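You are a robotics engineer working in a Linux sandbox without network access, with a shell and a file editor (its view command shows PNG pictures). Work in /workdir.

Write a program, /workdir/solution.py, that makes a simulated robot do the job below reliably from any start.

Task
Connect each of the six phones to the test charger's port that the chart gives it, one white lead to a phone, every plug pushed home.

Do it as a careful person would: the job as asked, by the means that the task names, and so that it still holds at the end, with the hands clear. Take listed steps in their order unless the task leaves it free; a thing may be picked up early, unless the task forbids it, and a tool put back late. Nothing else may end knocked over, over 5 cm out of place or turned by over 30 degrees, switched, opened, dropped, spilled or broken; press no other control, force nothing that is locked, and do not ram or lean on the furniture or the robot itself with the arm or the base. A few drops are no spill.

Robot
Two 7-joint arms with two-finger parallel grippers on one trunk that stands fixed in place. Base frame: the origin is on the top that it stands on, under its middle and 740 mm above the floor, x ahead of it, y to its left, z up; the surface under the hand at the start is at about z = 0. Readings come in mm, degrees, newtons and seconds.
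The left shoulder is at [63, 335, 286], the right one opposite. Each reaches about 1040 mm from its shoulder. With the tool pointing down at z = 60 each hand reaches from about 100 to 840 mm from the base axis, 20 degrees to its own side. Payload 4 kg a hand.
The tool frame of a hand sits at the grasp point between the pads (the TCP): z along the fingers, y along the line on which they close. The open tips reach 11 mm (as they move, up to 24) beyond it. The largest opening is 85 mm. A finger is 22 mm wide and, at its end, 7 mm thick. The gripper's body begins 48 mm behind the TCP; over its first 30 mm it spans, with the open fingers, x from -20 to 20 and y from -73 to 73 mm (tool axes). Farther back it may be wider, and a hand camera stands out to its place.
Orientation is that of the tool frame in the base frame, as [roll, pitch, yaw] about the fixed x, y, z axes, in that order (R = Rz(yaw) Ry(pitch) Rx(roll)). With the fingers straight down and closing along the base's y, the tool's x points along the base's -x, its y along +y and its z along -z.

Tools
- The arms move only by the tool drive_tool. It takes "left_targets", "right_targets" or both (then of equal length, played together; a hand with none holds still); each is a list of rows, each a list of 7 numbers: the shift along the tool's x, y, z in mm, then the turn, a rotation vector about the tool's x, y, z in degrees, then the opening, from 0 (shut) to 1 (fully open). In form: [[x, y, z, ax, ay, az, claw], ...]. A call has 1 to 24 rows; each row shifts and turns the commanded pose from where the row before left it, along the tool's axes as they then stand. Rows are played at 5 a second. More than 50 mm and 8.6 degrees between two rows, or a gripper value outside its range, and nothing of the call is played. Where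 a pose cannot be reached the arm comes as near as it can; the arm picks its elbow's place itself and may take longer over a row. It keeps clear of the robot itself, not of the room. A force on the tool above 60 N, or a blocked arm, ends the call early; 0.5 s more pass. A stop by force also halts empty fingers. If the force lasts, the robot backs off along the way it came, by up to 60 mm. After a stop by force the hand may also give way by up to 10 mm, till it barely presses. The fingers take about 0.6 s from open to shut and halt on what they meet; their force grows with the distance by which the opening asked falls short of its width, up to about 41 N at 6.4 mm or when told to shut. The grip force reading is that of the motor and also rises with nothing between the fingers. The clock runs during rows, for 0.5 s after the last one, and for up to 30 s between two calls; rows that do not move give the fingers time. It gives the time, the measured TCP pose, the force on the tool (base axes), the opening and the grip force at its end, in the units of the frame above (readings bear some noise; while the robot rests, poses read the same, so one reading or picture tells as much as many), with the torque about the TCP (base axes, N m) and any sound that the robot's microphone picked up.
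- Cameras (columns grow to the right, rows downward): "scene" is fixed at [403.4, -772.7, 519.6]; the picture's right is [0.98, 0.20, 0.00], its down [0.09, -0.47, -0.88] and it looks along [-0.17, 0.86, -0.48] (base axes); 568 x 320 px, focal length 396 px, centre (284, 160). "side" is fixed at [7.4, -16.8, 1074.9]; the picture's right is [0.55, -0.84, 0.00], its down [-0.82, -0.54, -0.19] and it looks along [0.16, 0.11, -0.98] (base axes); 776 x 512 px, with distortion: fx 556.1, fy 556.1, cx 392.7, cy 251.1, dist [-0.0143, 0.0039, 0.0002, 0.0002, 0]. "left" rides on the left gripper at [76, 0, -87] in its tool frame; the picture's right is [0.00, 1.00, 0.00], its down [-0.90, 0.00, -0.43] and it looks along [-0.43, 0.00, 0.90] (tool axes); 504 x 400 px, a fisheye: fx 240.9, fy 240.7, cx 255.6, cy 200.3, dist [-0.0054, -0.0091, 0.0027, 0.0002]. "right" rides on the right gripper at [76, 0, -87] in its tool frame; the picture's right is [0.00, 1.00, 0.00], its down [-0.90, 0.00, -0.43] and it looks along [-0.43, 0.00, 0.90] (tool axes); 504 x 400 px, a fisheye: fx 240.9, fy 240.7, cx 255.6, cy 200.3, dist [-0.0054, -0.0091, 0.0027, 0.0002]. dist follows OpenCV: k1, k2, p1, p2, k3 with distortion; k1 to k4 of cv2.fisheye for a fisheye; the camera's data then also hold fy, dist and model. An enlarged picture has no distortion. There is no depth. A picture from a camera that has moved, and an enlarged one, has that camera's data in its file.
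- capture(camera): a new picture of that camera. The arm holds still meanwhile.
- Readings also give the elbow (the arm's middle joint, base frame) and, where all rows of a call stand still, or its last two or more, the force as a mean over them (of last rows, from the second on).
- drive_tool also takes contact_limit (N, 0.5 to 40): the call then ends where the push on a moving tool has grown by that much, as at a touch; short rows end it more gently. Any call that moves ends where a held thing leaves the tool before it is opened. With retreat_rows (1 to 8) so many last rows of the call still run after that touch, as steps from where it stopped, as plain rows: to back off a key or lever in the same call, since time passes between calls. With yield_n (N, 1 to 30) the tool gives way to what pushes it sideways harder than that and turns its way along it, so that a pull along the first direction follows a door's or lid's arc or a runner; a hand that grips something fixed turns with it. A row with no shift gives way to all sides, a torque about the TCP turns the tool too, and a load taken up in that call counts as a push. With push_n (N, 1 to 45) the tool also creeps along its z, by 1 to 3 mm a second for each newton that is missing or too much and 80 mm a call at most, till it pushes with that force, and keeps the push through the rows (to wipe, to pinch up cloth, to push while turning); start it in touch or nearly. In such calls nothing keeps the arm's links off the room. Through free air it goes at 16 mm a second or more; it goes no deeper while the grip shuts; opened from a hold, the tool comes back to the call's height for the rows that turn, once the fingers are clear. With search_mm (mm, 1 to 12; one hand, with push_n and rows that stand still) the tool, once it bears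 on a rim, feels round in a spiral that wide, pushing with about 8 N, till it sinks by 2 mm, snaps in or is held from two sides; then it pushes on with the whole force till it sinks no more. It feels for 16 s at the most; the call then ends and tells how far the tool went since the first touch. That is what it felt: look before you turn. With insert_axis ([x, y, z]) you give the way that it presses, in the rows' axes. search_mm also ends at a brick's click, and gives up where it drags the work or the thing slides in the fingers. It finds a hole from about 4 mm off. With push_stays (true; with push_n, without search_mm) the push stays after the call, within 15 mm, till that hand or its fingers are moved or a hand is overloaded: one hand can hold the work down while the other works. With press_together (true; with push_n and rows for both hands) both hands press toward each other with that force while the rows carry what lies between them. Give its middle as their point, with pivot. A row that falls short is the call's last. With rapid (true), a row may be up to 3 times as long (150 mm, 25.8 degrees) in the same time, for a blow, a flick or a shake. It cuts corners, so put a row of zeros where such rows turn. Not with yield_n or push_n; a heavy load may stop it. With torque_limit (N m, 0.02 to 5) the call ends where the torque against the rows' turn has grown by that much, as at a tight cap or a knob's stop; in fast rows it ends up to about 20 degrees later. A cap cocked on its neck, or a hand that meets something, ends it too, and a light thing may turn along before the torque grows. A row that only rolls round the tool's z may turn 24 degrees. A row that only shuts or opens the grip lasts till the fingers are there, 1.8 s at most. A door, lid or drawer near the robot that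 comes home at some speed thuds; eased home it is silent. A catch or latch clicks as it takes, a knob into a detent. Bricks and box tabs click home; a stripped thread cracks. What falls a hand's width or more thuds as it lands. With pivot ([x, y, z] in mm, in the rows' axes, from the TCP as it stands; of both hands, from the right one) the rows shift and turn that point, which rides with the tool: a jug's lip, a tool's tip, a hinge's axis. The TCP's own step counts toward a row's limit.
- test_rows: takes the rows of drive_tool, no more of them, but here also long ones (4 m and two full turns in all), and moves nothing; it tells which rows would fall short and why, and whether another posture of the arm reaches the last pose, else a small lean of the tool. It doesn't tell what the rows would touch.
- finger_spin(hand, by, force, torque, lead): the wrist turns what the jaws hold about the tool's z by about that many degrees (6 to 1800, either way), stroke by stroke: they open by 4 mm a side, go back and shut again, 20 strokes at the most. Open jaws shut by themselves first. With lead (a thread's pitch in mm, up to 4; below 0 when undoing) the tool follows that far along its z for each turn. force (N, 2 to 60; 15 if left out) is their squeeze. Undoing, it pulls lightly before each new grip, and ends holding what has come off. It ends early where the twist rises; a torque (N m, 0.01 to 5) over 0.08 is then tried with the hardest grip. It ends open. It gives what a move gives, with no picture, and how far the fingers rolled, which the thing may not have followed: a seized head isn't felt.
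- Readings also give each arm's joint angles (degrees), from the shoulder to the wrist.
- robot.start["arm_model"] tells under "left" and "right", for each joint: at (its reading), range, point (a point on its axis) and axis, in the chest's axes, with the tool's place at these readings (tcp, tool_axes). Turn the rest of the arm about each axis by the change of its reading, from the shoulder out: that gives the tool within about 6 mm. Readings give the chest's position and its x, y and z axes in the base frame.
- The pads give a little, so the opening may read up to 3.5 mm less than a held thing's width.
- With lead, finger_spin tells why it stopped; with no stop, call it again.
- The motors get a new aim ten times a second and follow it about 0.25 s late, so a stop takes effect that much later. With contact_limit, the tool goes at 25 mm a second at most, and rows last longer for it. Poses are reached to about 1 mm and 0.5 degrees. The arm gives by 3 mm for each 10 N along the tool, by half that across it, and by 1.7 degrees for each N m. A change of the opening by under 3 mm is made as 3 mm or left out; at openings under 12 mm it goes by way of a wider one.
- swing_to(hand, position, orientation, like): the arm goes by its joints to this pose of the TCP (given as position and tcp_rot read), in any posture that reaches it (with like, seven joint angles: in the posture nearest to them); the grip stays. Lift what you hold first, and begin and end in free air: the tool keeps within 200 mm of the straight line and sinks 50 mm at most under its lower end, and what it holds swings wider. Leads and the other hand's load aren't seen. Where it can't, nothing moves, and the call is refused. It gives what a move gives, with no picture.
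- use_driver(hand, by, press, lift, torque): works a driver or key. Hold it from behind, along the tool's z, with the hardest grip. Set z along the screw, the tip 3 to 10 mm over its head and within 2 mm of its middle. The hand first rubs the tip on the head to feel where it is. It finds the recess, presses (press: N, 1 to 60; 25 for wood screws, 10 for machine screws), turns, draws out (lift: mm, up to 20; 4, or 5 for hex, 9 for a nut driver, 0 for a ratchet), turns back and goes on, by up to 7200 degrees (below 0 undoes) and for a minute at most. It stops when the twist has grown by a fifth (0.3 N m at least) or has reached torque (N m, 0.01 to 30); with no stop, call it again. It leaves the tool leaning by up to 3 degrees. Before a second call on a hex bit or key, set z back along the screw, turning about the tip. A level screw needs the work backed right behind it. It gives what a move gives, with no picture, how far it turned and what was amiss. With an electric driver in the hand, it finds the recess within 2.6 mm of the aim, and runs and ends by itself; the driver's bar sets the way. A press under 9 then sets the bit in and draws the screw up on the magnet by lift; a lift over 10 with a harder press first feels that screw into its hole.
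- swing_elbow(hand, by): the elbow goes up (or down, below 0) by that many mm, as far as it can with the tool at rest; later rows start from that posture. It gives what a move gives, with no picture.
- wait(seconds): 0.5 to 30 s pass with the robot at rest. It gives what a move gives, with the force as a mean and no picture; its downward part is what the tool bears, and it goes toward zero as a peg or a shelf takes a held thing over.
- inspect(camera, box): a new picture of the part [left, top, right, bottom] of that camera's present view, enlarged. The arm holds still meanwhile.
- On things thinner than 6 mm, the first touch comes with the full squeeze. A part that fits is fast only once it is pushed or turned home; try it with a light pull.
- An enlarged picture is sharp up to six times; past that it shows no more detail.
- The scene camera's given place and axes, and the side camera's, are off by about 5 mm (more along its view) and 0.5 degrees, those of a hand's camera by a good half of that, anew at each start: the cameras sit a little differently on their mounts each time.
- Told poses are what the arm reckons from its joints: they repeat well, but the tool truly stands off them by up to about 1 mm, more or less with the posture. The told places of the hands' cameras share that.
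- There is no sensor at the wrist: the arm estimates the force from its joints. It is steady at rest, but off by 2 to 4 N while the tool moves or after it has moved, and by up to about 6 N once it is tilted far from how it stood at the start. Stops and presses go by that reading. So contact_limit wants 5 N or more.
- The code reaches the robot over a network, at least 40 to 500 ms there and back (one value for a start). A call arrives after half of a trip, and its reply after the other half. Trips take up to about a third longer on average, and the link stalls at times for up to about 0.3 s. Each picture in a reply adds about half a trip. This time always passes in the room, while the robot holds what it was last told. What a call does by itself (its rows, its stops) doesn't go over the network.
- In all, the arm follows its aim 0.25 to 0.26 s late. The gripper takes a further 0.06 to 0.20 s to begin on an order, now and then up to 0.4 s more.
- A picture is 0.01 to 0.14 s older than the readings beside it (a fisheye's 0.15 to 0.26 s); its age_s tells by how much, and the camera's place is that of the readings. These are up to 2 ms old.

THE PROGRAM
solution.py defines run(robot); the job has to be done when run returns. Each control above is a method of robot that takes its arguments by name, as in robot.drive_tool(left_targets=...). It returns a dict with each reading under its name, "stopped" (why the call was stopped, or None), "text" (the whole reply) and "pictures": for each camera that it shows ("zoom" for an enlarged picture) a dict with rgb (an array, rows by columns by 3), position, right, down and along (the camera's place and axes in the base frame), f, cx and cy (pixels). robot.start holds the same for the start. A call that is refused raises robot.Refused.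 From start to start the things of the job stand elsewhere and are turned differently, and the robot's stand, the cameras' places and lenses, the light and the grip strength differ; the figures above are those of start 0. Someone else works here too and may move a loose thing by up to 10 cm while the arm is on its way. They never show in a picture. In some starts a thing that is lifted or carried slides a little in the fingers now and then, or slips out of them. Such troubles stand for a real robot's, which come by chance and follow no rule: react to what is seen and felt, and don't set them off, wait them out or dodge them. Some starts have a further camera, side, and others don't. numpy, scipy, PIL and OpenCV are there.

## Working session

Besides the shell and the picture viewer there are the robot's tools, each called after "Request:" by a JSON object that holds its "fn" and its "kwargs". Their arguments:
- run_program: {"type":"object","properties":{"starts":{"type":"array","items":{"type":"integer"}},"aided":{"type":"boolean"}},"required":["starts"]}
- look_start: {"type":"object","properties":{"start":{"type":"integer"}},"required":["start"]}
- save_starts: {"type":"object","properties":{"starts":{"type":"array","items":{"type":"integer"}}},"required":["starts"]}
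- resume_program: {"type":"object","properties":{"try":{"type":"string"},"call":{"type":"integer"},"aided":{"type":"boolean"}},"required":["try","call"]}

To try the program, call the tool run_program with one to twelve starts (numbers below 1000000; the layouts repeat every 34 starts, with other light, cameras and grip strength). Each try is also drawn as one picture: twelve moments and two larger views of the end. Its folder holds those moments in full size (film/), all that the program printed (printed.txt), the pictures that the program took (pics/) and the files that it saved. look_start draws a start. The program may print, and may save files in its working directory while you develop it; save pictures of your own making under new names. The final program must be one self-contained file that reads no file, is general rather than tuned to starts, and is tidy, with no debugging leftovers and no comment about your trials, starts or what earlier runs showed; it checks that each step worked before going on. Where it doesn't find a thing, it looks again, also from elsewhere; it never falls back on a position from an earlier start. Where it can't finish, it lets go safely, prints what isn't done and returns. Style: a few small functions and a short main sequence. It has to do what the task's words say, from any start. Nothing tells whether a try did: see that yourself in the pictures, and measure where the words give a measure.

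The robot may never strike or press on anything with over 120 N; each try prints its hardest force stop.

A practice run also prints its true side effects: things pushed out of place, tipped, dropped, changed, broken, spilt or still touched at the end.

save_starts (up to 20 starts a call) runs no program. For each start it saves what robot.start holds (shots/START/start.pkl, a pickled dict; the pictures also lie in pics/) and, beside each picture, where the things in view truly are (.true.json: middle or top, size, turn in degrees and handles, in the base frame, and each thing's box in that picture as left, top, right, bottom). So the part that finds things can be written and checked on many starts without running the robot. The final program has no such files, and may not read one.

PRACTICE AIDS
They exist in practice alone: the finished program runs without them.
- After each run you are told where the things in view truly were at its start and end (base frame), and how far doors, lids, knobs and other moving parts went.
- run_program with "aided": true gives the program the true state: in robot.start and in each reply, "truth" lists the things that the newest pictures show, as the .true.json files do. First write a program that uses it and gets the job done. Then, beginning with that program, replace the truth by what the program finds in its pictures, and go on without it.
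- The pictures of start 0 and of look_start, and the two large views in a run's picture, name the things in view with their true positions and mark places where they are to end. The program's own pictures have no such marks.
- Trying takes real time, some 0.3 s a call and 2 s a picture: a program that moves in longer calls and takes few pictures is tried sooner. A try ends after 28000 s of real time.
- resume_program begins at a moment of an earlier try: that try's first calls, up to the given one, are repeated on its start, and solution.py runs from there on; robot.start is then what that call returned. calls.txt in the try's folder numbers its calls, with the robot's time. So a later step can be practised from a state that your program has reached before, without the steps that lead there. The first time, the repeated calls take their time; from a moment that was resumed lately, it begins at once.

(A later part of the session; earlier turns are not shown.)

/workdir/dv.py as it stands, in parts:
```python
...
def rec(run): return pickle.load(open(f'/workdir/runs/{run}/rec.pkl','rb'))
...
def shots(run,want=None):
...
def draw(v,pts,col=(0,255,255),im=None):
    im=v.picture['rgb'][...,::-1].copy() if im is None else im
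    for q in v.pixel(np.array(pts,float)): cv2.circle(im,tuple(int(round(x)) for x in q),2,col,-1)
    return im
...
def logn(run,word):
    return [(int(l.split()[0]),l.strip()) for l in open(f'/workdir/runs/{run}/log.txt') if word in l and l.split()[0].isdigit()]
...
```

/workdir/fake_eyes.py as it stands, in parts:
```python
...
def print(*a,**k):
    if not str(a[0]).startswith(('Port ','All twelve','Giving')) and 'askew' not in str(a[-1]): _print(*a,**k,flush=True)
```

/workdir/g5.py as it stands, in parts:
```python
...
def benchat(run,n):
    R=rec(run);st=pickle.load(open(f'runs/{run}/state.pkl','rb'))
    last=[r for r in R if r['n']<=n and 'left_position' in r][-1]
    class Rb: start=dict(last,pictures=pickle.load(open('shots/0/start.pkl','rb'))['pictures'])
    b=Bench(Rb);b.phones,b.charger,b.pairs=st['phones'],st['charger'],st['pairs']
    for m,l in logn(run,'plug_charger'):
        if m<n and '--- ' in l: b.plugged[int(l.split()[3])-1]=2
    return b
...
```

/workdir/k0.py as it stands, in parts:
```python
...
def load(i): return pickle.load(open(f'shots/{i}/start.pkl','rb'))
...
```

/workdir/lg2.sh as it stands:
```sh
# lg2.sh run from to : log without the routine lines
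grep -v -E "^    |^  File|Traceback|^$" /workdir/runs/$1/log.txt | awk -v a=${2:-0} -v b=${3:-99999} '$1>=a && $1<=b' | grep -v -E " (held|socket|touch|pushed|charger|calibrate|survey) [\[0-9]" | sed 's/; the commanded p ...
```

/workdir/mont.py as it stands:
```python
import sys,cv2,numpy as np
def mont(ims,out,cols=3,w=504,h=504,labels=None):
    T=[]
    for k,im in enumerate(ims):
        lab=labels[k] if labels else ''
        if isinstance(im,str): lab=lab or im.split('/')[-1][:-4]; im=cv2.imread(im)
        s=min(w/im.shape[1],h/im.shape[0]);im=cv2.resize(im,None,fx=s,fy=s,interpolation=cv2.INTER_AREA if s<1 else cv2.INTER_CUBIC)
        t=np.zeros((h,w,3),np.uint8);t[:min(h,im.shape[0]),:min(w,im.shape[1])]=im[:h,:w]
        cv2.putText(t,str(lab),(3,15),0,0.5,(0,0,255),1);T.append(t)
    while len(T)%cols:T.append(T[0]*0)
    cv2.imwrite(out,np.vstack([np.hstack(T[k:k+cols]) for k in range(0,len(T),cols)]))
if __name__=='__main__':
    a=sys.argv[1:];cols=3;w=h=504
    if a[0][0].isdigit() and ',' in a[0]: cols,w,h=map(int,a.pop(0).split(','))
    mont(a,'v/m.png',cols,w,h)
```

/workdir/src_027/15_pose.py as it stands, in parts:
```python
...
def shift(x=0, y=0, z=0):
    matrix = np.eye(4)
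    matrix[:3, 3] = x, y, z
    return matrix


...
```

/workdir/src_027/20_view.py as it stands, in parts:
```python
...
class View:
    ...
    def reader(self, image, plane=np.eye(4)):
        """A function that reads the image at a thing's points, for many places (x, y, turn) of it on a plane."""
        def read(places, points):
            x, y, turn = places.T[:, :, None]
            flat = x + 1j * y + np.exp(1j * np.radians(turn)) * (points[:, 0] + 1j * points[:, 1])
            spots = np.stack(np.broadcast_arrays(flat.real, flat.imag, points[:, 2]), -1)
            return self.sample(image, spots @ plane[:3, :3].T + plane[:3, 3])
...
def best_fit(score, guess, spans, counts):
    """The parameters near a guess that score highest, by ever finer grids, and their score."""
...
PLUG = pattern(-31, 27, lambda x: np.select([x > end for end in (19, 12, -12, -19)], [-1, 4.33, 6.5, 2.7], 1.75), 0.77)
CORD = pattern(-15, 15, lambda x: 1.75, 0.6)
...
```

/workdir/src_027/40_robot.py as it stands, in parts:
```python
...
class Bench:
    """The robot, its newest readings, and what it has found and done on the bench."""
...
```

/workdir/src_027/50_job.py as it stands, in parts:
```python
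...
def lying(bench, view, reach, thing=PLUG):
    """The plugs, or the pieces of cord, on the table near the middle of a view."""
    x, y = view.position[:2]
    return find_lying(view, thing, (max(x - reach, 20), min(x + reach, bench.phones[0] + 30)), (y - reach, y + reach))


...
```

```bash
cd /workdir && for s in 0 2 3 5 7 10 11 13 17 19 25 31; do echo "== $s"; grep -E "TROUBLE|pop|FINISHED|GIVING|caught|drag" runs/027_start$s/log.txt | cut -c1-130; done
```

```text
== 0
597  1346 TROUBLE 5 plug_charger the plug did not go home
621  1394 FINISHED (2 2 2 2 2 2) 0
== 2
529  1272 TROUBLE 5 take_lead the right hand did not get the plug
551  1347 TROUBLE 5 take_lead it no longer lies there
593  1485 TROUBLE 5 take_lead the cord was missed
627  1592 TROUBLE 5 take_lead the right hand did not get the plug
656  1731 TROUBLE 5 take_lead it no longer lies there
685  1834 TROUBLE 5 take_lead it no longer lies there
727  1967 TROUBLE 5 take_lead the cord was missed
750  2037 TROUBLE 5 take_lead the right hand did not get the plug
793  2178 TROUBLE 5 take_lead the cord was missed
816  2247 TROUBLE 5 take_lead the right hand did not get the plug
851  2373 drag ([180.3 -165.1 20.3] (250 left -12 0 0 0)) 8
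931  2554 TROUBLE 5 plug_phone the plug did not go home
979  2645 FINISHED (2 2 2 2 2 2) 0
== 3
233   630 drag ([117.8 660.2 -63.3] (250 left -12 0 0 0)) 8
562  1550 TROUBLE 5 take_lead the right hand did not get the plug
653  1801 FINISHED (2 2 2 2 2 2) 0
== 5
204   520 drag ([136.3 167.0 -70.9] (0 right 14 0 0 0)) 8
388   987 TROUBLE 3 plug_phone the socket was not seen
398   998 TROUBLE 3 plug_phone the socket was not seen
415  1015 TROUBLE 3 plug_phone the plug did not go home
582  1379 TROUBLE 6 plug_charger the plug did not go home
695  1636 FINISHED (2 2 2 2 2 2) 0
== 7
590  1530 TROUBLE 5 plug_charger the plug did not go home
613  1585 FINISHED (2 2 2 2 2 2) 0
== 10
264   690 TROUBLE 3 plug_charger the plug did not go home
536  1468 drag ([182.3 40.8 78.9] (0 right 14 0 0 0)) 8
631  1731 FINISHED (2 2 2 2 2 2) 0
== 11
130   353 drag ([200.4 255.3 -90.0] (0 right 14 0 0 0)) 8
151   441 drag ([209.6 537.2 -81.1] (250 left -12 0 0 0)) 8
259   739 drag ([157.9 625.3 -37.1] (250 left -12 0 0 0)) 8
656  1838 FINISHED (2 2 2 2 2 2) 0
== 13
387   889 TROUBLE 3 plug_charger the plug did not go home
426   990 TROUBLE 6 take_lead stopped in row 3 (right hand): the force on the tool passed its limit at 60 N (the readings are from
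549  1322 drag ([228.1 91.2 45.7] (0 right 14 0 0 0)) 220
644  1527 TROUBLE 5 plug_charger the plug did not go home
669  1578 FINISHED (2 2 2 2 2 2) 0
== 17
150   337 TROUBLE 2 plug_phone the plug did not go home
414   930 TROUBLE 3 plug_charger the plug did not go home
503  1118 TROUBLE 6 plug_phone the plug did not go home
637  1379 TROUBLE 5 plug_charger the plug did not go home
663  1429 FINISHED (2 2 2 2 2 2) 0
== 19
483  1144 TROUBLE 5 take_lead it no longer lies there
505  1221 TROUBLE 5 take_lead it no longer lies there
532  1328 TROUBLE 5 take_lead it no longer lies there
561  1447 TROUBLE 5 take_lead it no longer lies there
589  1575 TROUBLE 5 take_lead it no longer lies there
617  1680 TROUBLE 5 take_lead it no longer lies there
645  1796 TROUBLE 5 take_lead it no longer lies there
672  1931 TROUBLE 5 take_lead it no longer lies there
713  2054 TROUBLE 5 take_lead the cord was missed
716  2062   ! swing_to None heard: pop, thud, thud
753  2201 drag ([275.1 -170.7 95.7] (0 right 14 0 0 0)) 8
854  2467 FINISHED (2 2 2 2 2 2) 1
== 25
232   570 drag ([132.5 662.8 -72.7] (250 left -12 180 0 0)) 8
626  1518 FINISHED (2 2 2 2 2 2) 0
== 31
601  1520 FINISHED (2 2 2 2 2 2) 0
```

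```bash
cd /workdir && ./lg2.sh 027_start19 460 760 190 | grep -v -E "\-\-\-|TROUBLE"; cat d4.py | head -30; cat dv.py | head -40
```

```text
478 1127 plugs 4 ([395.0 -216.0 137.0] [389.0 -234.0 133.0])
482 1139 pick [389.5 -233.8 133.1] () (0 right 14 0 0 0)
499 1194 plugs 4 ([395.0 -215.0 138.0])
504 1215 pick [394.9 -215.3 138.4] () (250 left -12 0 0 0)
526 1292 plugs 6 ([395.0 -216.0 138.0] [390.0 -234.0 133.0])
531 1326 pick [405.8 -254.2 130.1] () (900.00 right 0 180.00 0.00 0.00)
554 1418 plugs 6 ([395.0 -216.0 138.0] [390.0 -234.0 133.0])
560 1441 pick [389.7 -233.8 133.1] () (0 right 14 0 0 0)
583 1530 plugs 6 ([396.0 -215.0 138.0] [390.0 -233.0 133.0])
588 1572 pick [433.9 -374.6 111.8] () (960.00 right 0 180.00 -20.00 0.00)
611 1654 plugs 6 ([395.0 -215.0 138.0])
616 1673 pick [395.1 -215.5 138.0] () (0 right 14 0 0 0)
639 1760 plugs 6 ([396.0 -215.0 138.0] [390.0 -233.0 133.0])
644 1794 pick [426.0 -353.7 110.6] () (900.00 right 0 180.00 0.00 0.00)
667 1902 plugs 6 ([395.0 -215.0 138.0])
671 1925 pick [395.3 -214.9 138.0] () (250 left -12 0 0 0)
693 2000 plugs 6 ([396.0 -215.0 138.0] [390.0 -233.0 133.0])
699 2034 pick [404.7 -253.7 128.8] ([403.5 -247.3 129.2]) (900.00 right 0 0.00 0.00 0.00) [-0.00 0.00 0.00]
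702 2040 closed on cord 21 [0.00]
705 2043 closed on cord 14 [0.00]
708 2047 closed on cord 7 [0.00]
711 2050 closed on cord 0 [0.00]
716 2062 ! swing_to None heard: pop, thud, thud
735 2139 plugs 6 ()
741 2185 pick [453.3 -324.5 118.3] ([425.1 -320.7 95.7]) (1030.00 right 0 180.00 -20.00 -35.00) [-0.00 0.00 0.00]
744 2190 closed on cord 21 [0.00]
747 2194 closed on cord 14 [0.00]
750 2198 closed on cord 7 [0.00]
753 2201 closed on cord 0 [2.4]
753 2201 drag ([275.1 -170.7 95.7] (0 right 14 0 0 0)) 8
exec(open('dv.py').read())
def ortho(views,y0):
    P=grid(np.arange(520,-60,-1.5),np.arange(y0+480,y0-520,-1.5),[2]).reshape(-1,len(np.arange(y0+480,y0-520,-1.5)),3)
    best=np.full(P.shape[:2],-9.);out=np.zeros(P.shape,np.uint8)
    for v in views:
        d=P-v.position;c=(d@v.axes[:,2])/np.linalg.norm(d,axis=2);px=v.pixel(P)
        ok=(px[...,0]>5)&(px[...,0]<499)&(px[...,1]>2)&(px[...,1]<232+0*px[...,0])|((px[...,1]<300)&(abs(px[...,0]-255)<85))
        w=np.where(ok&(px[...,1]>2)&(c>0.45),100/np.linalg.norm(d,axis=2),-10)
        im=v.sample(v.picture['rgb'],P);m=w>best;out[m]=im[m];best[m]=w[m]
    return out
if __name__=='__main__':
    fs=[];labs=[]
    for s in sys.argv[2:]:
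        run=f'{sys.argv[1]}_start{s}';n=logn(run,' plugs ')[0][0];y0=pickle.load(open(f'runs/{run}/state.pkl','rb'))['phones'][1]
        V=shots(run,lambda r:r['name']=='capture' and r['n']<=n)[-3:]
        cv2.imwrite(f'v/o{s}.png',ortho(V,y0)[...,::-1]);fs.append(f'v/o{s}.png');labs.append(s)
    mont(fs,'v/m.png',3,667,387,labs)
import glob,pickle,time,sys,json
exec(''.join(open(f).read() for f in sorted(glob.glob('/workdir/src/*.py'))))
from lib0 import loadpic
np.set_printoptions(precision=2,suppress=True,linewidth=200)
def note(*a): print(*a)
def rec(run): return pickle.load(open(f'/workdir/runs/{run}/rec.pkl','rb'))
def toolof(r,h): return shift(*r[h+'_position'])@turn('xyz',*r[h+'_tcp_rot'])
def camof(p):
    c=np.eye(4);c[:3]=np.column_stack([p[k] for k in('right','down','along','position')]);return c
def told(run):
    s=int(run.split('start')[1]);out={}
    st=pickle.load(open(f'/workdir/shots/{s}/start.pkl','rb')) if s<34 else None
    for h in(LEFT,RIGHT):
        if st: out[h]=np.linalg.solve(toolof(st,h),camof(st['pictures'][h]))
    return out
def mounts(run):
    try: return dict(zip((LEFT,RIGHT),pickle.load(open(f'/workdir/runs/{run}/state.pkl','rb'))['mounts']))
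    except Exception: return told(run)
def shots(run,want=None):
    files=sorted((f[:-4] for f in glob.glob(f'/workdir/runs/{run}/pics/*.png') if '/000_' not in f),key=lambda f:int(f.split('/')[-1].split('_')[0]));out=[];last=None;M=mounts(run);k=-1
    for r in rec(run):
        if 'left_position' in r: last=r
        if r['name'] in('capture','inspect') and k+1<len(files):
            k+=1
            if last is None: continue
            h=r['args']['camera'];T={a:toolof(last,a) for a in(LEFT,RIGHT)}
            if want is not None and not(want(r) if callable(want) else r['n'] in want): continue
            p=loadpic(files[k]);v=View(p,T[h]@M[h] if h in T else camof(p));v.file=files[k]+'.png';v.cam=h;v.T=T;v.r=r;v.last=last;v.run=run;out.append(v)
    return out
def draw(v,pts,col=(0,255,255),im=None):
    im=v.picture['rgb'][...,::-1].copy() if im is None else im
    for q in v.pixel(np.array(pts,float)): cv2.circle(im,tuple(int(round(x)) for x in q),2,col,-1)
    return im
def boxpts(F,w=6.5,t=4): return (grid([-t,t],[-w,w],[-12,12])@F[:3,:3].T+F[:3,3])
from mont import mont
def logn(run,word):
    return [(int(l.split()[0]),l.strip()) for l in open(f'/workdir/runs/{run}/log.txt') if word in l and l.split()[0].isdigit()]
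def at(R,n): return next(r for r in R if r['n']==n)
def tplugs(r): return [t for t in r.get('truth') or [] if 'plug' in t['name']]
def tleads(r): return [t for t in r.get('truth') or [] if 'plug' not in t['name']]grep: warning: stray \ before -
grep: warning: stray \ before -
```

```bash
cd /workdir && cat > h1.py <<'EOF'
exec(open('g5.py').read().split("if __name__")[0])
run='027_start19'
fs=[];labs=[]
for n,place,thing in [(482,[389.5,-233.8,133.1],PLUG),(504,[394.9,-215.3,138.4],PLUG),(531,[405.8,-254.2,130.1],CORD),(588,[433.9,-374.6,111.8],CORD),(644,[426,-353.7,110.6],CORD),(699,[404.7,-253.7,128.8],CORD)]:
    b=benchat(run,n);v=shots(run,[n])[0]
    L=lying(b,v,150,thing)
    print(n,v.position.round(),[l.round() for l in L if np.linalg.norm(l[:2]-place[:2])<60], b.phones)
    im=draw(v,[[*l[:2],4] for l in L]) if L else v.picture['rgb'][...,::-1].copy()
    im=draw(v,[[*place[:2],4]],(0,0,255),im)
    cv2.imwrite(f'v/o{len(fs)}.png',im);fs.append(f'v/o{len(fs)}.png');labs.append(str(n))
mont(fs,'v/m.png',3,504,400,labs)
EOF
python3 h1.py
```

```text
Traceback (most recent call last):
  File "/workdir/h1.py", line 1, in <module>
    exec(open('g5.py').read().split("if __name__")[0])
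    ~~~~^^^^^^^^^^^^^^^^^^^^^^^^^^^^^^^^^^^^^^^^^^^^^^
  File "<string>", line 2
    exec(open('d4.py').read().split("
                                    ^
SyntaxError: unterminated string literal (detected at line 2)
```

View /workdir/v/m.png

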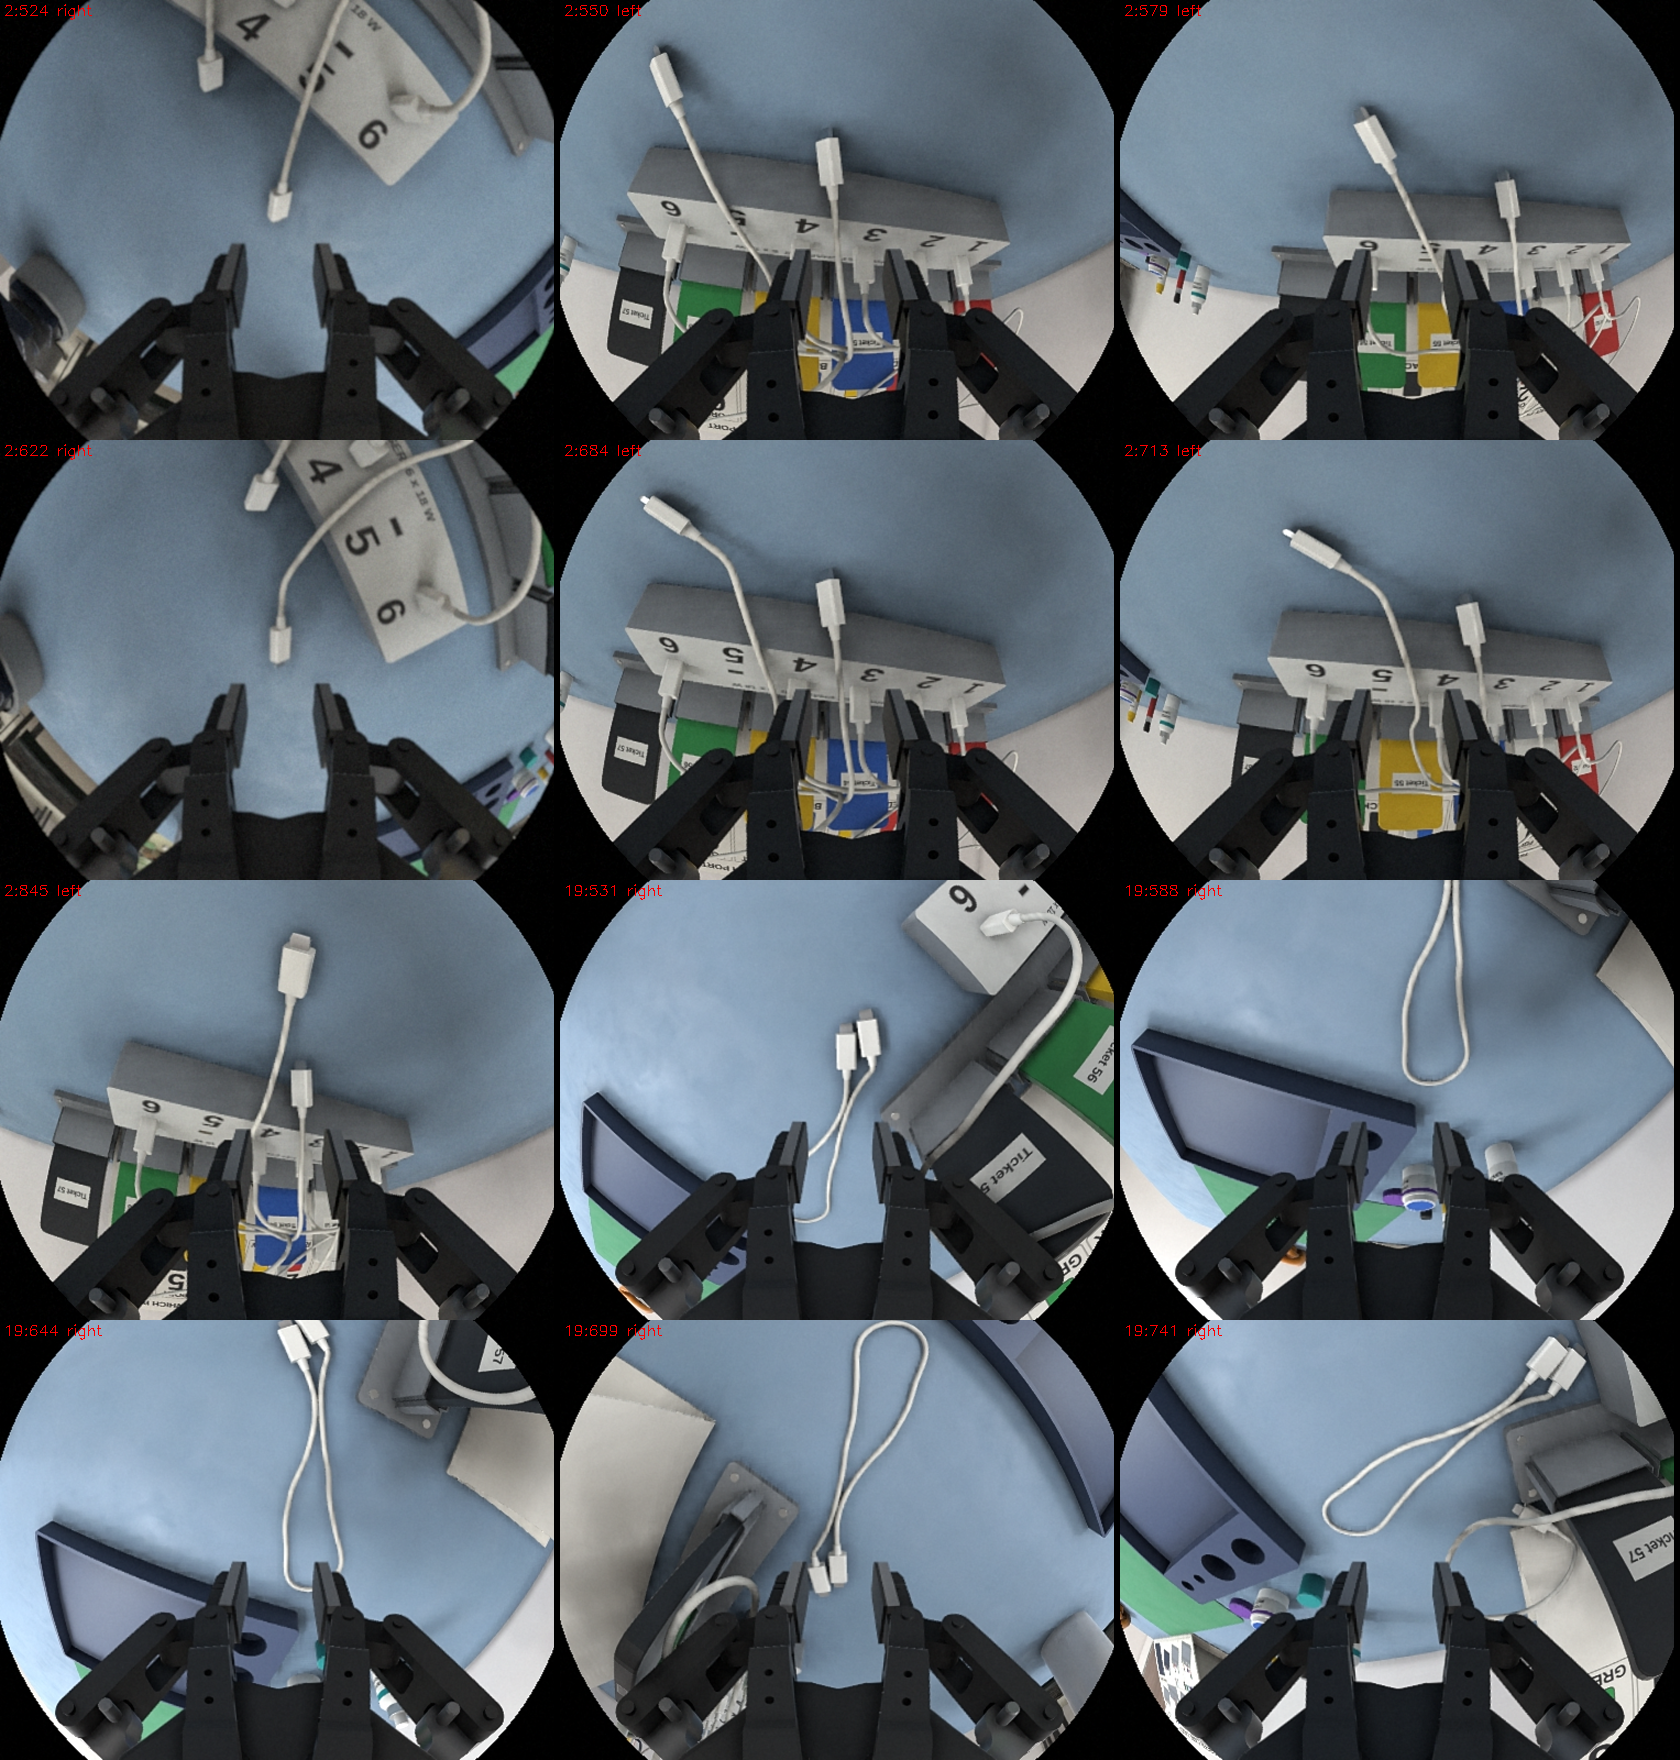

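```bash
cd /workdir && cat > hb.py <<'EOF'
exec(open('/workdir/d4.py').read().split("\nif __name__")[0])
def note(*a): pass
def benchat(run,n):
    R=rec(run);st=pickle.load(open(f'runs/{run}/state.pkl','rb'))
    last=[r for r in R if r['n']<=n and 'left_position' in r][-1]
    class Rb: start=dict(last,pictures=pickle.load(open('shots/0/start.pkl','rb'))['pictures'])
    b=Bench(Rb);b.phones,b.charger,b.pairs=st['phones'],st['charger'],st['pairs']
    for m,l in logn(run,'plug_charger'):
        if m<n and '--- ' in l: b.plugged[int(l.split()[3])-1]=2
    return b
def nums(s): return np.array(re.findall(r'-?\d+\.?\d*',s),float)
EOF
cat > h1.py <<'EOF'
exec(open('hb.py').read())
def local(view,thing,guess,spans,counts):
    read,(points,shape,enough)=view.reader(view.white,shift(z=4)),thing
    def score(places):
        seen=read(places,points);return seen@shape/np.sqrt(seen.var(1)*len(shape)+0.3)
    return best_fit(score,guess,spans,counts)
import glob
for run in sorted(x.split('/')[1] for x in glob.glob('runs/02[467]_start*') if '.' not in x):
    P=logn(run,' pick ');V={v.r['n']:v for v in shots(run,[n for n,l in P])};out=[]
    for n,l in P:
        if n not in V: continue
        place=nums(l.split('pick')[1].split(']')[0]);found='] ()' not in l
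        nxt=[x for m,x in logn(run,' plugs ') if m<n][-1]
        isplug=any(np.linalg.norm(p[:2]-place[:2])<1.5 for p in nums(nxt.split('(')[1]).reshape(-1,3))
        p,f=local(V[n],PLUG if isplug else CORD,place,[14,14,24],[7,7,6])
        got=nums(l.split('([')[1].split(']')[0]) if found else None
        if not isplug or not found or f<0.82 or np.linalg.norm(got[:2]-p[:2])>1.5: print(run,n,'plug' if isplug else 'cord',place,'old',got,'new',p.round(1),round(f,2))
EOF
python3 h1.py 2>&1 | tail -50
```

```text
024_start7 979 plug [210.8 185.9  23.6] old None new [209.8 184.3  21.8] 0.73
024_start7 1003 plug [211.4 186.1  22.7] old None new [209.8 183.8  21.8] 0.74
024_start7 1087 plug [211.1 185.8  22.7] old None new [209.9 184.   21.8] 0.74
024_start7 1111 plug [211.  186.1  23.1] old None new [209.9 184.2  22.1] 0.74
024_start7 1134 plug [211.5 185.8  21.8] old None new [209.7 184.   21.7] 0.74
024_start7 1218 plug [211.1 186.   23.1] old None new [209.8 184.1  22.2] 0.74
024_start9 469 plug [217.4   9.6 104. ] old [216.9  12.3 106.2] new [216.9  12.3 106.1] 0.8
026_start13 388 plug [240.3 120.3 154.9] old [239.5 118.7 154. ] new [239.3 118.7 154.3] 0.81
026_start13 495 cord [267.9 234.6  56. ] old None new [279.1 237.2  44. ] 0.7
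026_start13 526 cord [342.3 337.9  57.7] old [339.1 332.5  59.1] new [341.8 336.9  57.6] 0.8
026_start13 582 cord [381.8 347.3  82. ] old None new [382.5 338.6  57.6] 0.22
026_start13 610 cord [381.7 349.5  82.2] old None new [382.1 335.7  53.8] 0.21
026_start13 628 plug [272.  226.1 238.9] old None new [261.7 226.5 246.2] 0.66
026_start13 683 plug [272.  226.4 238.9] old None new [261.3 228.2 245.9] 0.62
026_start13 711 cord [381.1 344.6  82.2] old None new [382.4 336.6  53.8] 0.22
026_start13 764 cord [381.6 337.8  78.9] old None new [378.3 320.9 101.7] 0.29
026_start13 934 cord [424.4 469.3  31.4] old None new [435.  453.4  52. ] 0.12
026_start13 985 cord [419.2 464.9  34. ] old None new [433.6 453.6  36.5] 0.13
026_start13 1013 cord [382.6 341.1  79.1] old None new [376.7 324.2 103.8] 0.26
026_start13 1140 plug [272.  226.7 238.9] old None new [261.9 227.1 246. ] 0.66
026_start13 1168 cord [382.2 341.   79.1] old None new [382.6 337.   54.7] 0.21
026_start19 405 plug [252.5 -90.9  76.2] old [255.1 -89.   74. ] new [255.2 -88.8  73.7] 0.8
026_start19 600 plug [ 390.  -233.5  133.1] old None new [ 389.3 -230.9  132.2] 0.76
026_start19 621 plug [ 395.3 -215.3  137.6] old None new [ 394.6 -213.5  138.6] 0.76
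026_start19 672 plug [ 389.8 -233.1  133.6] old None new [ 389.5 -230.5  132. ] 0.77
026_start19 701 cord [398.1 187.9 124. ] old None new [412.3 171.8 101.9] 0.08
026_start19 730 plug [ 395.5 -215.6  138.4] old None new [ 393.6 -212.2  138.4] 0.76
026_start19 758 cord [ 466.  -350.9  126.3] old [ 451.7 -330.4  123.8] new [ 462.  -344.7  127.3] 0.96
027_start10 343 plug [ 312.  -143.3   78. ] old [ 311.1 -143.4   78. ] new [ 311.2 -143.4   78.1] 0.79
027_start13 424 plug [235.9 116.2 247.3] old [233.8 115.6 246.4] new [234.7 114.6 248.9] 0.78
027_start13 546 cord [266.6 236.5  55.8] old [278.1 241.2  45.7] new [278.2 241.3  45.7] 0.67
027_start13 568 plug [295.7 231.9  68.2] old [296.4 236.2  68.7] new [296.4 236.2  68.5] 0.81
027_start19 289 plug [252.5 -92.1  76.7] old [254.4 -88.7  75.3] new [254.3 -90.   75.2] 0.8
027_start19 482 plug [ 389.5 -233.8  133.1] old None new [ 389.4 -231.6  132.1] 0.75
027_start19 504 plug [ 394.9 -215.3  138.4] old None new [ 392.9 -212.7  138. ] 0.75
027_start19 531 cord [ 405.8 -254.2  130.1] old None new [ 406.2 -250.3  129.2] 0.67
027_start19 560 plug [ 389.7 -233.8  133.1] old None new [ 389.1 -230.5  131.8] 0.76
027_start19 588 cord [ 433.9 -374.6  111.8] old None new [ 433.8 -366.4  111.7] 0.94
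027_start19 616 plug [ 395.1 -215.5  138. ] old None new [ 393.8 -212.1  138.1] 0.77
027_start19 644 cord [ 426.  -353.7  110.6] old None new [ 435.  -367.7  110.9] 0.94
027_start19 671 plug [ 395.3 -214.9  138. ] old None new [ 393.3 -212.8  137.7] 0.75
027_start19 699 cord [ 404.7 -253.7  128.8] old [ 403.5 -247.3  129.2] new [ 408.  -252.9  128.7] 0.71
027_start19 741 cord [ 453.3 -324.5  118.3] old [ 425.1 -320.7   95.7] new [ 455.6 -321.8  118.7] 0.95
027_start2 550 plug [304.5 -30.5 230.4] old None new [313.4 -37.7 200.6] 0.76
027_start2 579 cord [ 281.9 -108.7   40.3] old [ 293.1 -119.2   24.5] new [ 298.8 -116.5   23.6] 0.78
027_start2 655 cord [291.6 -84.2  49.3] old None new [307.3 -87.2  27.4] 0.91
027_start2 684 plug [304.9 -29.  232.2] old None new [314.7 -35.7 202.4] 0.75
027_start2 713 cord [295.3 -79.4  43.8] old [ 289.2 -102.7   46.8] new [307.7 -89.5  24.4] 0.9
027_start2 779 cord [ 258.4 -100.2   52.4] old [260.  -96.2  53.1] new [270.  -83.3  48.3] 0.84
027_start2 845 cord [272.4 -66.2  28.5] old [280.3 -65.1  20.3] new [271.2 -68.6  21.5] 0.97
```

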